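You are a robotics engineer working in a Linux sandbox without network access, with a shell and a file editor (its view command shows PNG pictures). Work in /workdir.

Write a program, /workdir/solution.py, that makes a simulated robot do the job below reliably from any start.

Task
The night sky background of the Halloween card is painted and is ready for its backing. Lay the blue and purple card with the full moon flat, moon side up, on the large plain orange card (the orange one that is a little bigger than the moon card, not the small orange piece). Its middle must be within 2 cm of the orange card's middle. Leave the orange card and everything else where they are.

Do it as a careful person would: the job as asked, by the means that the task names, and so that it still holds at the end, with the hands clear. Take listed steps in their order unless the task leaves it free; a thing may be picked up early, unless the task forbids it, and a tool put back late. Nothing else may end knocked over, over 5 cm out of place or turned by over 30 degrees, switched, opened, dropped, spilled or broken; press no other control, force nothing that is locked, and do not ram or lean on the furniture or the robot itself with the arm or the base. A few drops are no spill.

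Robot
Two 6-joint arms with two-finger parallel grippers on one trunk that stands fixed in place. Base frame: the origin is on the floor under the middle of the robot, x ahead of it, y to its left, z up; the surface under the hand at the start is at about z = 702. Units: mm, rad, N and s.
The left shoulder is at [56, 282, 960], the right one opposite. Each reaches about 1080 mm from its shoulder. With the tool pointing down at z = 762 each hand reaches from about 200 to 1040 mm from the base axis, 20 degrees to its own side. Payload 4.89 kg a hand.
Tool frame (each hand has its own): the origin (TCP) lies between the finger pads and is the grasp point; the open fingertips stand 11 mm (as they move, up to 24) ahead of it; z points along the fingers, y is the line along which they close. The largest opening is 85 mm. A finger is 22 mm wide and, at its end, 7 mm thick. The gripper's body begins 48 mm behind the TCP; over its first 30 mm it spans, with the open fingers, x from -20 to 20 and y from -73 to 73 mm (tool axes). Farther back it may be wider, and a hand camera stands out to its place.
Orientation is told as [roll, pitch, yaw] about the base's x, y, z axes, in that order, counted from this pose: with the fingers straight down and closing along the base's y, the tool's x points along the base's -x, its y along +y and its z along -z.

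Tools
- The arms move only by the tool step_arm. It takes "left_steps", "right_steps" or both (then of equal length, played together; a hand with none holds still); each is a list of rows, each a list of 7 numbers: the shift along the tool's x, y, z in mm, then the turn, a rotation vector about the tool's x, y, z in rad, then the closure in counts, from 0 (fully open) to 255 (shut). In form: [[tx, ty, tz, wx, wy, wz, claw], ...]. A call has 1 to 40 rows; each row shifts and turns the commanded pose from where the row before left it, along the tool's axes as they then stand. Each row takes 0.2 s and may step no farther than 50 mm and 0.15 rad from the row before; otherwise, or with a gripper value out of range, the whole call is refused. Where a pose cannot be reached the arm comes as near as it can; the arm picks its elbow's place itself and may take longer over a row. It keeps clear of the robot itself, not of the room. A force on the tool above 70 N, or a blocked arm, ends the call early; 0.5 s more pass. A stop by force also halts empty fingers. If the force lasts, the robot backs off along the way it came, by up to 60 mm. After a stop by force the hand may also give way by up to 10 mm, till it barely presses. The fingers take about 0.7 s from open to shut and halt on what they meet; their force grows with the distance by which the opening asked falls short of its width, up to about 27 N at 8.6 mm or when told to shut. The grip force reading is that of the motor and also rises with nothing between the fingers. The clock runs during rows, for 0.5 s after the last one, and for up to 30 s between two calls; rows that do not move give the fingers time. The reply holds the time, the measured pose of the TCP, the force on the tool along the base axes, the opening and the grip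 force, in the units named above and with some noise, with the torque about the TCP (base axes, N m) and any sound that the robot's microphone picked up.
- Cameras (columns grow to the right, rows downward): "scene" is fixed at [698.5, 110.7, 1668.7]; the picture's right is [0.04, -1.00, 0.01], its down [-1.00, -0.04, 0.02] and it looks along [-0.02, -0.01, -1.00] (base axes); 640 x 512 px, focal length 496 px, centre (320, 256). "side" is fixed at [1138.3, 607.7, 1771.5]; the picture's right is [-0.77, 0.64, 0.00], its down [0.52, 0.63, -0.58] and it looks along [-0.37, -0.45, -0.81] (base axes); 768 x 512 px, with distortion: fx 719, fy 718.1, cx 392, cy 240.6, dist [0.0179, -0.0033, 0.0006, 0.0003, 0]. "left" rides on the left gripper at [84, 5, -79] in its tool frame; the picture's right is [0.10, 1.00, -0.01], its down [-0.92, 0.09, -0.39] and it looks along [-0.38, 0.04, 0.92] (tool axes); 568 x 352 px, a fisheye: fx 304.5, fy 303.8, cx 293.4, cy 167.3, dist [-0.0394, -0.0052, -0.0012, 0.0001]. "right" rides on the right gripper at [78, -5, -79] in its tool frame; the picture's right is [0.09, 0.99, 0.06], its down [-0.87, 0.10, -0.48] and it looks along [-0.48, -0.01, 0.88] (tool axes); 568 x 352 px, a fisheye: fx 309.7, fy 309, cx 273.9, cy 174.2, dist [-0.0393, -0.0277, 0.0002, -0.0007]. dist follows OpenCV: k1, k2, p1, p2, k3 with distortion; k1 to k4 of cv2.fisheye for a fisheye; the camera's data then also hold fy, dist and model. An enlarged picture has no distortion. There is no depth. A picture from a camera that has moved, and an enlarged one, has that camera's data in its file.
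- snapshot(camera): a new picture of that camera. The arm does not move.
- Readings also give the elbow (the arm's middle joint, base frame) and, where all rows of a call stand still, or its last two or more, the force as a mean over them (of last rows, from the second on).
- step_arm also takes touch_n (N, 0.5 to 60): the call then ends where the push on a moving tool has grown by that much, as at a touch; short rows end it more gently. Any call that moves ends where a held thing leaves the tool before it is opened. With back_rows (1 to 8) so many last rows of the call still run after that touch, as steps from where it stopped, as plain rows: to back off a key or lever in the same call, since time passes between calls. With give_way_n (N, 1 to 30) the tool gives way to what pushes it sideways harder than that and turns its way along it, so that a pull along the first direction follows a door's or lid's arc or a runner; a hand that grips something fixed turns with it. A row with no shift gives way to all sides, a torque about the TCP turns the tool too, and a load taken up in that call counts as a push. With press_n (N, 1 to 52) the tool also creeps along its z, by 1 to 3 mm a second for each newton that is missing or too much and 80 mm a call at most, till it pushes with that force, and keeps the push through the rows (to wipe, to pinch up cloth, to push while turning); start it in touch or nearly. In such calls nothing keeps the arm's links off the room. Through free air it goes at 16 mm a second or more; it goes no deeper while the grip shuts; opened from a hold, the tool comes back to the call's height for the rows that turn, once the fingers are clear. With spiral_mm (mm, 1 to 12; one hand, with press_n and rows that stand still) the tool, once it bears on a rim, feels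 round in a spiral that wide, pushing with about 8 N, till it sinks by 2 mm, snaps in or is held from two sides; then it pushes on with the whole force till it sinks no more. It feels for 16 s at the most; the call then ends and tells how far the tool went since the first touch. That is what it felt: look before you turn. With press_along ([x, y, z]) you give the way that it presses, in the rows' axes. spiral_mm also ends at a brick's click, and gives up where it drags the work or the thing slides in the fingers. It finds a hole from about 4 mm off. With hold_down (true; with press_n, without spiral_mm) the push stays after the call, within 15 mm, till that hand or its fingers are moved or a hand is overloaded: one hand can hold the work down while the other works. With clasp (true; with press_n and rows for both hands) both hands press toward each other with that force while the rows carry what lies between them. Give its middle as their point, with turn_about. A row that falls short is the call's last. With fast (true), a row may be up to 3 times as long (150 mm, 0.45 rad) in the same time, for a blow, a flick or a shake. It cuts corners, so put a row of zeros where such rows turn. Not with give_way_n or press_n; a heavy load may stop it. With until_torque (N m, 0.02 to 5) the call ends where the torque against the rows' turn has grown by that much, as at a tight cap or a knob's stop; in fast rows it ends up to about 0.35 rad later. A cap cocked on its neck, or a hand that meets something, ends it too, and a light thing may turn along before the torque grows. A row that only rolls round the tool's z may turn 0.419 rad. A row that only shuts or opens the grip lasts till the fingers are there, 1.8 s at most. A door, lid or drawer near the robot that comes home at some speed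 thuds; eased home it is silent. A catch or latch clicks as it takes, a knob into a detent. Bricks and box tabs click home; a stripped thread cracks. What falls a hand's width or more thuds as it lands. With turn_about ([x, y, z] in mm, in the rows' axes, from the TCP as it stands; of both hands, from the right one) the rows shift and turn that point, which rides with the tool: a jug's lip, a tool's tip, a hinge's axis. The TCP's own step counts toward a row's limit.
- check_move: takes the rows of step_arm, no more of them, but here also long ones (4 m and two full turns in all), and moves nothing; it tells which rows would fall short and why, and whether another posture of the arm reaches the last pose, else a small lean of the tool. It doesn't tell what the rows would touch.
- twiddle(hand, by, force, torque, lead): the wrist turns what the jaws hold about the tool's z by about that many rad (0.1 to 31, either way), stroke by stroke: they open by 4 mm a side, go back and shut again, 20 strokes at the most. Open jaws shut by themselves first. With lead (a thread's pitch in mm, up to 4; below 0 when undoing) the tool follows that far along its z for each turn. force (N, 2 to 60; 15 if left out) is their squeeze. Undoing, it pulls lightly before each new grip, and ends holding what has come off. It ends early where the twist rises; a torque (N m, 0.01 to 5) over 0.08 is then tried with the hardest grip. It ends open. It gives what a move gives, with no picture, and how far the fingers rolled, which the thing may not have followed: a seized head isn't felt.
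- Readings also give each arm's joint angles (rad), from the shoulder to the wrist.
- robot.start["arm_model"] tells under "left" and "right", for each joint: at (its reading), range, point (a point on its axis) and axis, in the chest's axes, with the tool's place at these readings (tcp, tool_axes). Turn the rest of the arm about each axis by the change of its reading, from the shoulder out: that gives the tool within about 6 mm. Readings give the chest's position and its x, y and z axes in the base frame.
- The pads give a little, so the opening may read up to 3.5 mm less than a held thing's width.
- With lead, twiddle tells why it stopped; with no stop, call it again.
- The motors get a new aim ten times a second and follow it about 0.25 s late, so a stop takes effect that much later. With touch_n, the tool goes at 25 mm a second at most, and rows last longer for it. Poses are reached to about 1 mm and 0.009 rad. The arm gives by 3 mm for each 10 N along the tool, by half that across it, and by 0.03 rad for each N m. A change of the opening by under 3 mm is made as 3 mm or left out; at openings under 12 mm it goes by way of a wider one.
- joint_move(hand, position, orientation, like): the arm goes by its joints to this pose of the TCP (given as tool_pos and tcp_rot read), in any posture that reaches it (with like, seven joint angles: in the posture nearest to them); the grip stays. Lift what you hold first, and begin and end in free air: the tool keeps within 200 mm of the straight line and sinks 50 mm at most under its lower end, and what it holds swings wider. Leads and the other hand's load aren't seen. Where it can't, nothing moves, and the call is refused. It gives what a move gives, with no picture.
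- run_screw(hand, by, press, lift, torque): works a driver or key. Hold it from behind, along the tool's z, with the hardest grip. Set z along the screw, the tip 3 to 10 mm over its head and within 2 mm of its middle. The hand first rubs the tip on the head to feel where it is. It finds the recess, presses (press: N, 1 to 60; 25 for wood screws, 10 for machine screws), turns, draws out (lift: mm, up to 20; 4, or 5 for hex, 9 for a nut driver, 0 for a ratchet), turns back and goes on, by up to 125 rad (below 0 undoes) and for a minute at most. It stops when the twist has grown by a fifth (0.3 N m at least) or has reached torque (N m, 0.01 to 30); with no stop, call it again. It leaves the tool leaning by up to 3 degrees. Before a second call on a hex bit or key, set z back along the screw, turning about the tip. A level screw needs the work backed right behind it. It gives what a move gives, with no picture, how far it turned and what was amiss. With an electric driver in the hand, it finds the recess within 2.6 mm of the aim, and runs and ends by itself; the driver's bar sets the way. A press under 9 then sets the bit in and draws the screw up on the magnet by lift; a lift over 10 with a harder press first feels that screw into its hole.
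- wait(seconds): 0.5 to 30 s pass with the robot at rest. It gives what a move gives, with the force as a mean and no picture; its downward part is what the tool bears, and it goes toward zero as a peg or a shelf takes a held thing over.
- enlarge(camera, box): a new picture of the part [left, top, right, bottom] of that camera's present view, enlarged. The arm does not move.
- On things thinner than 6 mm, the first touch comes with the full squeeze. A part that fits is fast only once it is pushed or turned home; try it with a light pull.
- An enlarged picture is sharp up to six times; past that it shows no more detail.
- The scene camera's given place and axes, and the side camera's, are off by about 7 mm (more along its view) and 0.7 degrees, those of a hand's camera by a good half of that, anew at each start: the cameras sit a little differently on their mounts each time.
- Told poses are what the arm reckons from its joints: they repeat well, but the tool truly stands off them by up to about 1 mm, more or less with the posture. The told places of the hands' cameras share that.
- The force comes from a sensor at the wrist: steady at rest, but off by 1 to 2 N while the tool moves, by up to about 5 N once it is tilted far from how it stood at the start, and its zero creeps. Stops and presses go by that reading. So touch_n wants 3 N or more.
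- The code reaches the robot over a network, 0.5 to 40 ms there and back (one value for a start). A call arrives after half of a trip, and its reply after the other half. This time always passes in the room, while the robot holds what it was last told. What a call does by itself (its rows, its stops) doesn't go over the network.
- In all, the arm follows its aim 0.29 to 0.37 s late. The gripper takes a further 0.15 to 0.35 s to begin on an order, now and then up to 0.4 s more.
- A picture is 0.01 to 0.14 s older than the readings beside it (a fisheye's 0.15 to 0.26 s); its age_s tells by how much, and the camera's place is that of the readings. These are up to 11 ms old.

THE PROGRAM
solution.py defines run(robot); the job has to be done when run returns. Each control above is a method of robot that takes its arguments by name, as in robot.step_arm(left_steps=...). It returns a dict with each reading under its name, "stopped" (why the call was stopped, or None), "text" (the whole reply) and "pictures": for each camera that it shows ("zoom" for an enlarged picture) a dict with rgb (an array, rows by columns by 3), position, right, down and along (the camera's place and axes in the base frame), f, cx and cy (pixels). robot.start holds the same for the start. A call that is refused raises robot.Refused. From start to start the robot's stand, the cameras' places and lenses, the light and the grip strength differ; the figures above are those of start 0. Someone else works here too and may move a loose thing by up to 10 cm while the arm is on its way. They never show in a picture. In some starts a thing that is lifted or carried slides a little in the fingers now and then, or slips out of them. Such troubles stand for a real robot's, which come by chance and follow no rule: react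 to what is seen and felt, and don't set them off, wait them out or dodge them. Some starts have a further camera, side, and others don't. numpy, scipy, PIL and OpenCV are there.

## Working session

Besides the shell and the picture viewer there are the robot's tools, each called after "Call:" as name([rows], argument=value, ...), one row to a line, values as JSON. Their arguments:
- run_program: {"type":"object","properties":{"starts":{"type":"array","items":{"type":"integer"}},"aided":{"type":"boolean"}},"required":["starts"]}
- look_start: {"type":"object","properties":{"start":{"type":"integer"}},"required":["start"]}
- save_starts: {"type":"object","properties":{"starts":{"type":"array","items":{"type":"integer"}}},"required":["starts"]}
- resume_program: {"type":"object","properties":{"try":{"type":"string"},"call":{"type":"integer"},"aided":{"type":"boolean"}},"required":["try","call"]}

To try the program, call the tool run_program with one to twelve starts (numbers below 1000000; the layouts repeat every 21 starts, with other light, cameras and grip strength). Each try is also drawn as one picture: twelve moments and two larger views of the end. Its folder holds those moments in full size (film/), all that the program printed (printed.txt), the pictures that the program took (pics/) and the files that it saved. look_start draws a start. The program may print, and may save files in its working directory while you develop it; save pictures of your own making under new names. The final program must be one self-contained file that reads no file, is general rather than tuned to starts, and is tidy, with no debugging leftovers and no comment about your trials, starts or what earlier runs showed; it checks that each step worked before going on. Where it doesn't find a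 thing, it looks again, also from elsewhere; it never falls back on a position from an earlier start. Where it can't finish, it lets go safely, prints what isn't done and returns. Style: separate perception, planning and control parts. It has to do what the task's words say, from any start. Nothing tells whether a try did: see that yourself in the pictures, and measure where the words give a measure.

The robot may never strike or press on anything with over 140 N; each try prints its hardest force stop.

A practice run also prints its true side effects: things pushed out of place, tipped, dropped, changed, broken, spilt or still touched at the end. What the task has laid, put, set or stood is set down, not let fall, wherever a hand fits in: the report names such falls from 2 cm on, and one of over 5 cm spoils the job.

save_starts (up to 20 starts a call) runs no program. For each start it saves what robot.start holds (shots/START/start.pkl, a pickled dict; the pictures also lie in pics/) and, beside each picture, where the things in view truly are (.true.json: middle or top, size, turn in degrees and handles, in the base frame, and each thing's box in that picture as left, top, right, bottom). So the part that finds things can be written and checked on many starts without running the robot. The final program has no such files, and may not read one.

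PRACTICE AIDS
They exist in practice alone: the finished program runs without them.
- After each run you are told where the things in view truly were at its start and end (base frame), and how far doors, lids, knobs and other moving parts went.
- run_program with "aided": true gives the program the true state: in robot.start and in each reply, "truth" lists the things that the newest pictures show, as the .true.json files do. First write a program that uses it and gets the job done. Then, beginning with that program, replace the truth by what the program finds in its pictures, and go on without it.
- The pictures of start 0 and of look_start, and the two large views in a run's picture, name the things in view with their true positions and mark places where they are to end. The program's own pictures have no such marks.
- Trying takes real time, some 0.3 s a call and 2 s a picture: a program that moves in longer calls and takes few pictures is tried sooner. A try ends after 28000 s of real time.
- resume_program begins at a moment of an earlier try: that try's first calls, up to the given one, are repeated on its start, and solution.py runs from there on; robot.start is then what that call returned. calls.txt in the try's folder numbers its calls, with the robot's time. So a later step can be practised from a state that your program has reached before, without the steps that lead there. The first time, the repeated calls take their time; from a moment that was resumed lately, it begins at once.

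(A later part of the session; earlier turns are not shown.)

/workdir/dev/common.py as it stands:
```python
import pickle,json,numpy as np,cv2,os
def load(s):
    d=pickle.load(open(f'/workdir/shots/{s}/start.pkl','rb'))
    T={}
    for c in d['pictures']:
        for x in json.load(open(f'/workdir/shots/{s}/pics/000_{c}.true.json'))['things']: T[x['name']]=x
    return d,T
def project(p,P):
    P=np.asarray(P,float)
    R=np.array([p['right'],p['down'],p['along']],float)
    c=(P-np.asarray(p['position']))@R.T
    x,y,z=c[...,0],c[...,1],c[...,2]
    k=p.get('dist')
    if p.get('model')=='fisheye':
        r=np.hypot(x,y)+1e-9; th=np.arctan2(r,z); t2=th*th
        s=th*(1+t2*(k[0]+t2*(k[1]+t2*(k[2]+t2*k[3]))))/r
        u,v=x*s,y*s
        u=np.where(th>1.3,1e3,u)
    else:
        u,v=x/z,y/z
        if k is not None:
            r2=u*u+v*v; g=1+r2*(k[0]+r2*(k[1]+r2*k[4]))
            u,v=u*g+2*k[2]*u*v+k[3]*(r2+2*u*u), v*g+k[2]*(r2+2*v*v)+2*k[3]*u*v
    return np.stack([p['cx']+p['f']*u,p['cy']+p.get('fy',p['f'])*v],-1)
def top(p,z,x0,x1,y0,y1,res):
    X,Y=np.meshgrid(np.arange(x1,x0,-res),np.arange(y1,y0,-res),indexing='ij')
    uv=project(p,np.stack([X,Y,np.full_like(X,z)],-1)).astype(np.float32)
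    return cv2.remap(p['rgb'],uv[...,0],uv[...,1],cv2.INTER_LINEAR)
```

```bash
cd /workdir; for s in 0 7 9; do echo == $s; grep -v 'orange backing' runs/004_start$s/printed.txt | sed 's/q \[[^]]*\]//' | paste - - | cut -c1-260 | head -16; done
```

```text
== 0
touch t 8.0 p [961.3 227.7 729.5] rot [ 0.002 -0.264  0.002] F [ 0.1 -0.6  0.6] T [0.06 0.04 0.03] open 52.4 0.1  stopped in row 11 (left hand): the force on the tool changed	      night sky card [1033.0, 237.0, 708.0] 150.0 0 [707.0, 708.0]
drag t 10.4 p [891.3 227.6 729.6] rot [ 0.002 -0.266  0.002] F [ 1.4 -0.4  1.5] T [0.04 0.05 0.01] open 52.4 0.3  	      night sky card [1032.0, 237.0, 708.0] 150.0 0 [707.0, 708.0]
up t 11.2 p [891.2 227.8 748.3] rot [ 0.002 -0.264  0.002] F [-0.3 -0.2 -0.1] T [ 0.02 -0.02  0.01] open 52.4 0.2  	      night sky card [1032.0, 237.0, 708.0] 150.0 0 [707.0, 708.0]
touch t 18.5 p [987.4 236.4 737.6] rot [-0.044 -0.076  0.794] F [ 0.1 -0.2  0.1] T [0.03 0.02 0.  ] open 52.4 0.1  	      night sky card [1032.0, 237.0, 708.0] 150.0 0 [707.0, 708.0]
turn t 19.5 p [986.2 236.7 736.4] rot [-0.039 -0.07   0.674] F [0.3 0.  0.4] T [0.   0.06 0.  ] open 52.4 0.0  	      night sky card [1032.0, 237.0, 708.0] 150.0 0 [707.0, 708.0]
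drag t 21.7 p [967.  236.8 731. ] rot [ 0.     0.004 -0.003] F [ 0.3 -0.3  0. ] T [0.04 0.04 0.  ] open 52.4 0.1  	      night sky card [1032.0, 237.0, 708.0] 150.0 0 [707.0, 708.0]
drag t 23.7 p [946.3 236.1 727.4] rot [-0.002  0.002 -0.001] F [0.8 0.1 2. ] T [-0.06  0.06  0.01] open 52.4 0.2  	      night sky card [1025.0, 237.0, 708.0] 150.0 0 [707.0, 708.0]
drag t 25.7 p [926.2 235.9 727.6] rot [-0.002  0.004 -0.001] F [0.  0.3 0.8] T [-0.07  0.03  0.  ] open 52.4 0.0  	      night sky card [1005.0, 237.0, 708.0] 150.0 0 [707.0, 708.0]
drag t 27.7 p [905.6 236.1 727.5] rot [ 0.    -0.007  0.005] F [0.8 0.1 2.3] T [-0.02  0.03 -0.02] open 52.4 0.4  	      night sky card [985.0, 237.0, 708.0] 150.0 0 [707.0, 708.0]
drag t 29.8 p [885.7 236.1 727.8] rot [-0.002  0.004 -0.003] F [ 0.6 -0.2 -0.1] T [0.03 0.09 0.  ] open 52.4 0.1  	      night sky card [965.0, 237.0, 708.0] 150.0 0 [707.0, 708.0]
drag t 31.8 p [865.4 235.7 727.6] rot [ 0.002 -0.001 -0.002] F [0.4 0.4 2.2] T [-0.11  0.01  0.01] open 52.4 0.6  	      night sky card [945.0, 236.0, 708.0] 150.0 0 [707.0, 708.0]
drag t 33.8 p [844.9 236.6 727.6] rot [ 0.002 -0.001 -0.002] F [ 0.9 -0.7  2.1] T [-0.03  0.12  0.01] open 52.4 0.4  	      night sky card [924.0, 237.0, 708.0] 150.0 0 [707.0, 708.0]
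drag t 35.9 p [825.1 235.7 727.5] rot [ 0.    -0.001  0.007] F [0.7 0.5 1.8] T [-0.15  0.03  0.  ] open 52.4 0.8  	      night sky card [904.0, 237.0, 708.0] 150.0 0 [707.0, 708.0]
drag t 37.9 p [804.1 235.8 727.6] rot [ 0.    -0.002 -0.002] F [0.2 0.  0.5] T [-0.05  0.03 -0.01] open 52.4 0.5  	      night sky card [883.0, 236.0, 708.0] 150.0 0 [707.0, 708.0]
toorange t 40.7 p [763.5 191.  722.8] rot [ 0.    -0.002 -0.002] F [ 0.5 -0.4  0.2] T [0.06 0.07 0.  ] open 52.4 0.2  	      night sky card [843.0, 222.0, 708.0] 162.0 0 [707.0, 708.0]
toorange t 43.5 p [722.7 146.1 722. ] rot [ 0.002  0.004 -0.002] F [1.3 1.3 2.8] T [0.02 0.06 0.02] open 52.4 0.1  	      night sky card [843.0, 222.0, 708.0] 162.0 0 [707.0, 708.0]
== 7
touch t 7.7 p [867.2 269.  815.6] rot [ 0.    -0.262  0.002] F [ 0.7 -1.1 -0.3] T [0.15 0.05 0.03] open 52.4 0.4  stopped in row 11 (left hand): the force on the tool changed	      night sky card [862.0, 269.0, 794.0] -37.0 0 [794.0, 794.0]
drag t 10.1 p [797.4 269.2 815.8] rot [ 0.    -0.262  0.002] F [ 1.2 -1.2  2.7] T [0.16 0.1  0.04] open 52.4 0.6  	      night sky card [801.0, 269.0, 794.0] -36.0 0 [794.0, 794.0]
up t 10.9 p [797.6 269.5 834.2] rot [ 0.    -0.26   0.002] F [ 0.6 -0.7 -1.1] T [0.08 0.02 0.  ] open 52.4 0.0  	      night sky card [801.0, 269.0, 794.0] -36.0 0 [794.0, 794.0]
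touch t 17.0 p [801.2 269.7 813.7] rot [-0.002 -0.006  0.942] F [-0.4 -0.5  0.9] T [0.07 0.   0.01] open 52.4 0.3  stopped in row 11 (left hand): the force on the tool changed	      night sky card [801.0, 269.0, 794.0] -36.0 0 [794.0, 794.0]
turn t 20.0 p [801.1 269.7 813.7] rot [ 0.     0.002 -0.004] F [-0.8  0.1  0.3] T [-0.02 -0.11 -0.01] open 52.4 0.0  	      night sky card [803.0, 272.0, 794.0] -39.0 0 [794.0, 794.0]
drag t 22.0 p [781.  269.9 813.5] rot [ 0.     0.002 -0.002] F [ 1.8 -0.3  2.7] T [ 0.09  0.15 -0.02] open 52.4 1.2  	      night sky card [786.0, 272.0, 794.0] -39.0 0 [794.0, 794.0]
drag t 24.1 p [760.8 269.5 813.6] rot [ 0.     0.002 -0.002] F [1.7 0.3 1.9] T [ 0.03  0.13 -0.01] open 52.4 0.5  	      night sky card [770.0, 272.0, 794.0] -39.0 0 [794.0, 794.0]
drag t 26.1 p [740.2 269.8 813.8] rot [0.    0.002 0.007] F [ 0.8 -0.7  1. ] T [0.1  0.11 0.01] open 52.4 0.4  	      night sky card [750.0, 272.0, 794.0] -39.0 0 [794.0, 794.0]
drag t 28.1 p [720.7 269.6 813.7] rot [ 0.     0.    -0.003] F [ 1.  -1.5  2.7] T [ 0.17  0.12 -0.01] open 52.4 0.2  	      night sky card [733.0, 272.0, 794.0] -39.0 0 [794.0, 794.0]
drag t 30.2 p [699.8 269.9 813.4] rot [ 0.002 -0.001 -0.003] F [ 1.5 -1.5  1.6] T [ 0.23  0.07 -0.02] open 52.4 0.3  	      night sky card [714.0, 273.0, 794.0] -39.0 4 [788.0, 800.0]
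drag t 32.2 p [679.7 269.7 812.2] rot [-0.005 -0.007  0.005] F [ 2.3 -1.3  1.7] T [ 0.27  0.16 -0.03] open 52.4 0.7  	      night sky card [701.0, 273.0, 793.0] -39.0 4 [788.0, 798.0]
drag t 34.2 p [659.4 269.7 810.9] rot [ 0.002  0.    -0.005] F [ 2.4 -1.   2.7] T [ 0.19  0.19 -0.04] open 52.4 0.4  	      night sky card [689.0, 273.0, 792.0] -39.0 3 [787.0, 797.0]
drag t 36.3 p [639.1 269.3 810.3] rot [ 0.002  0.    -0.004] F [ 1.9 -0.3  2.2] T [ 0.12  0.14 -0.02] open 52.4 0.8  	      night sky card [678.0, 273.0, 792.0] -39.0 3 [788.0, 796.0]
drag t 38.3 p [618.7 269.3 809.6] rot [0.003 0.    0.006] F [ 2.3 -1.6  3. ] T [ 0.21  0.17 -0.01] open 52.4 0.1  	      night sky card [660.0, 273.0, 791.0] -38.0 3 [787.0, 795.0]
toorange t 40.5 p [605.  224.5 809.7] rot [-0.003  0.005  0.005] F [ 0.6 -0.3  0.7] T [0.04 0.12 0.  ] open 52.4 0.1  	      night sky card [650.0, 242.0, 791.0] -38.0 3 [788.0, 795.0]
toorange t 42.7 p [591.5 179.9 809.1] rot [-0.002  0.002 -0.004] F [0.2 0.1 2.3] T [ 0.12 -0.07 -0.01] open 52.4 0.7  	      night sky card [643.0, 218.0, 791.0] -39.0 2 [788.0, 794.0]
== 9
touch t 8.1 p [906.8 219.8 885.3] rot [ 0.    -0.26  -0.002] F [-0.2  0.8  1.4] T [-0.12  0.03 -0.03] open 52.4 0.0  stopped in row 9 (left hand): the force on the tool changed 	      night sky card [901.0, 220.0, 862.0] -46.0 0 [862.0, 862.0]
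drag t 10.5 p [836.2 220.1 885.4] rot [ 0.    -0.262 -0.002] F [ 0.9 -0.7  3.1] T [0.02 0.05 0.  ] open 52.4 0.3  	      night sky card [871.0, 220.0, 862.0] -46.0 0 [862.0, 862.0]
up t 12.2 p [837.2 220.5 905.3] rot [ 0.    -0.26  -0.002] F [ 0.3  0.4 -0.3] T [-0.06  0.   -0.02] open 52.4 0.1  	      night sky card [871.0, 220.0, 862.0] -46.0 0 [862.0, 862.0]
touch t 17.3 p [871.3 219.8 883. ] rot [0.    0.007 0.772] F [-0.8 -0.5  0.7] T [ 0.07 -0.07  0.02] open 52.4 0.3  stopped in row 9 (left hand): the force on the tool changed 	      night sky card [871.0, 220.0, 862.0] -46.0 0 [862.0, 862.0]
turn t 19.9 p [871.2 220.2 882.9] rot [ 0.     0.    -0.002] F [ 0.2 -0.1  2.8] T [-0.01 -0.02 -0.03] open 52.4 0.7  	      night sky card [872.0, 220.0, 862.0] -47.0 0 [862.0, 862.0]
drag t 21.9 p [851.  219.9 883. ] rot [ 0.     0.    -0.002] F [1.1 0.2 2.2] T [ 0.01  0.09 -0.01] open 52.4 0.4  	      night sky card [859.0, 220.0, 862.0] -47.0 0 [862.0, 862.0]
drag t 23.9 p [830.1 220.5 883.1] rot [ 0.     0.    -0.002] F [0.4 0.1 2.8] T [ 0.   -0.03 -0.01] open 52.4 0.3  	      night sky card [843.0, 220.0, 862.0] -47.0 0 [862.0, 862.0]
drag t 25.9 p [809.9 220.6 883.1] rot [ 0.     0.    -0.002] F [ 0.3 -0.1  0.3] T [0.02 0.05 0.  ] open 52.4 0.1  	      night sky card [829.0, 221.0, 862.0] -47.0 0 [862.0, 862.0]
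drag t 27.9 p [789.7 219.4 883.1] rot [ 0.    -0.002  0.008] F [1.  0.3 2.3] T [0.04 0.05 0.  ] open 52.4 0.5  	      night sky card [812.0, 220.0, 862.0] -46.0 0 [862.0, 862.0]
drag t 29.9 p [769.9 220.1 882.9] rot [ 0.    -0.002 -0.002] F [ 1.8 -0.8  1.7] T [ 0.07  0.13 -0.01] open 52.4 0.2  	      night sky card [795.0, 220.0, 862.0] -46.0 0 [862.0, 862.0]
drag t 31.9 p [750.  220.3 883. ] rot [ 0.    -0.002  0.   ] F [ 1.  -0.1  2.6] T [0.01 0.06 0.  ] open 52.4 0.4  	      night sky card [777.0, 221.0, 862.0] -46.0 0 [862.0, 862.0]
drag t 33.9 p [729.1 219.9 882.8] rot [0.004 0.003 0.   ] F [-0.3  0.5  2.4] T [-0.01  0.01  0.02] open 52.4 0.1  	      night sky card [759.0, 221.0, 862.0] -46.0 0 [862.0, 863.0]
drag t 35.9 p [708.5 219.9 881.6] rot [0.005 0.003 0.   ] F [0.3 0.1 0.1] T [ 0.01  0.07 -0.01] open 52.4 0.1  	      night sky card [744.0, 220.0, 863.0] -46.0 5 [855.0, 870.0]
drag t 37.9 p [688.5 220.  880.4] rot [-0.002  0.    -0.002] F [ 1.7 -0.7  1. ] T [ 0.13  0.11 -0.02] open 52.4 0.5  	      night sky card [731.0, 220.0, 862.0] -46.0 4 [855.0, 868.0]
toorange t 40.3 p [660.  175.4 879.1] rot [-0.002  0.     0.   ] F [-0.1  0.8  0. ] T [-0.08 -0.01  0.01] open 52.4 0.3  	      night sky card [716.0, 199.0, 861.0] -46.0 3 [855.0, 867.0]
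toorange t 42.7 p [630.6 130.1 878.3] rot [-0.004  0.002  0.   ] F [-0.1  0.1 -0.6] T [ 0.   -0.01 -0.01] open 52.4 0.1  	      night sky card [701.0, 178.0, 860.0] -45.0 3 [855.0, 865.0]
```

```bash
cd /workdir/dev; cat > t3.py <<'E'
from common import *
ims=[];ims2=[]
for s in (2,9,15,18,20,22,26,31,33,36,38,39):
    d,T=load(s)
    for c in ('scene',):
        rgb=cv2.GaussianBlur(d['pictures'][c]['rgb'].astype(np.float32),(0,0),1.0)
        r,g,b=[rgb[...,i] for i in range(3)]
        blue=(b-(0.35*r+0.65*g))/(b+(0.35*r+0.65*g)+30)
        org=(r-g)/(r+g+30)
        v=np.dstack([np.clip(blue*800,0,255),np.clip(org*600,0,255)*(org>0.22),np.clip(org*600,0,255)]).astype(np.uint8)
        ims.append(np.vstack([cv2.resize(d['pictures'][c]['rgb'][...,::-1],(320,256)),cv2.resize(v,(320,256))]))
cv2.imwrite('t3.png',np.vstack([np.hstack(ims[:6]),np.hstack(ims[6:])]))
ims=[]
for s in range(24,36):
    d,T=load(s)
    ims+= [cv2.resize(d['pictures'][c]['rgb'][...,::-1],(426,264)) for c in ('right','left')]
cv2.imwrite('t3b.png',np.vstack([np.hstack(ims[i*4:i*4+4]) for i in range(6)]))
E
python3 t3.py
```

```text
(no output)
```

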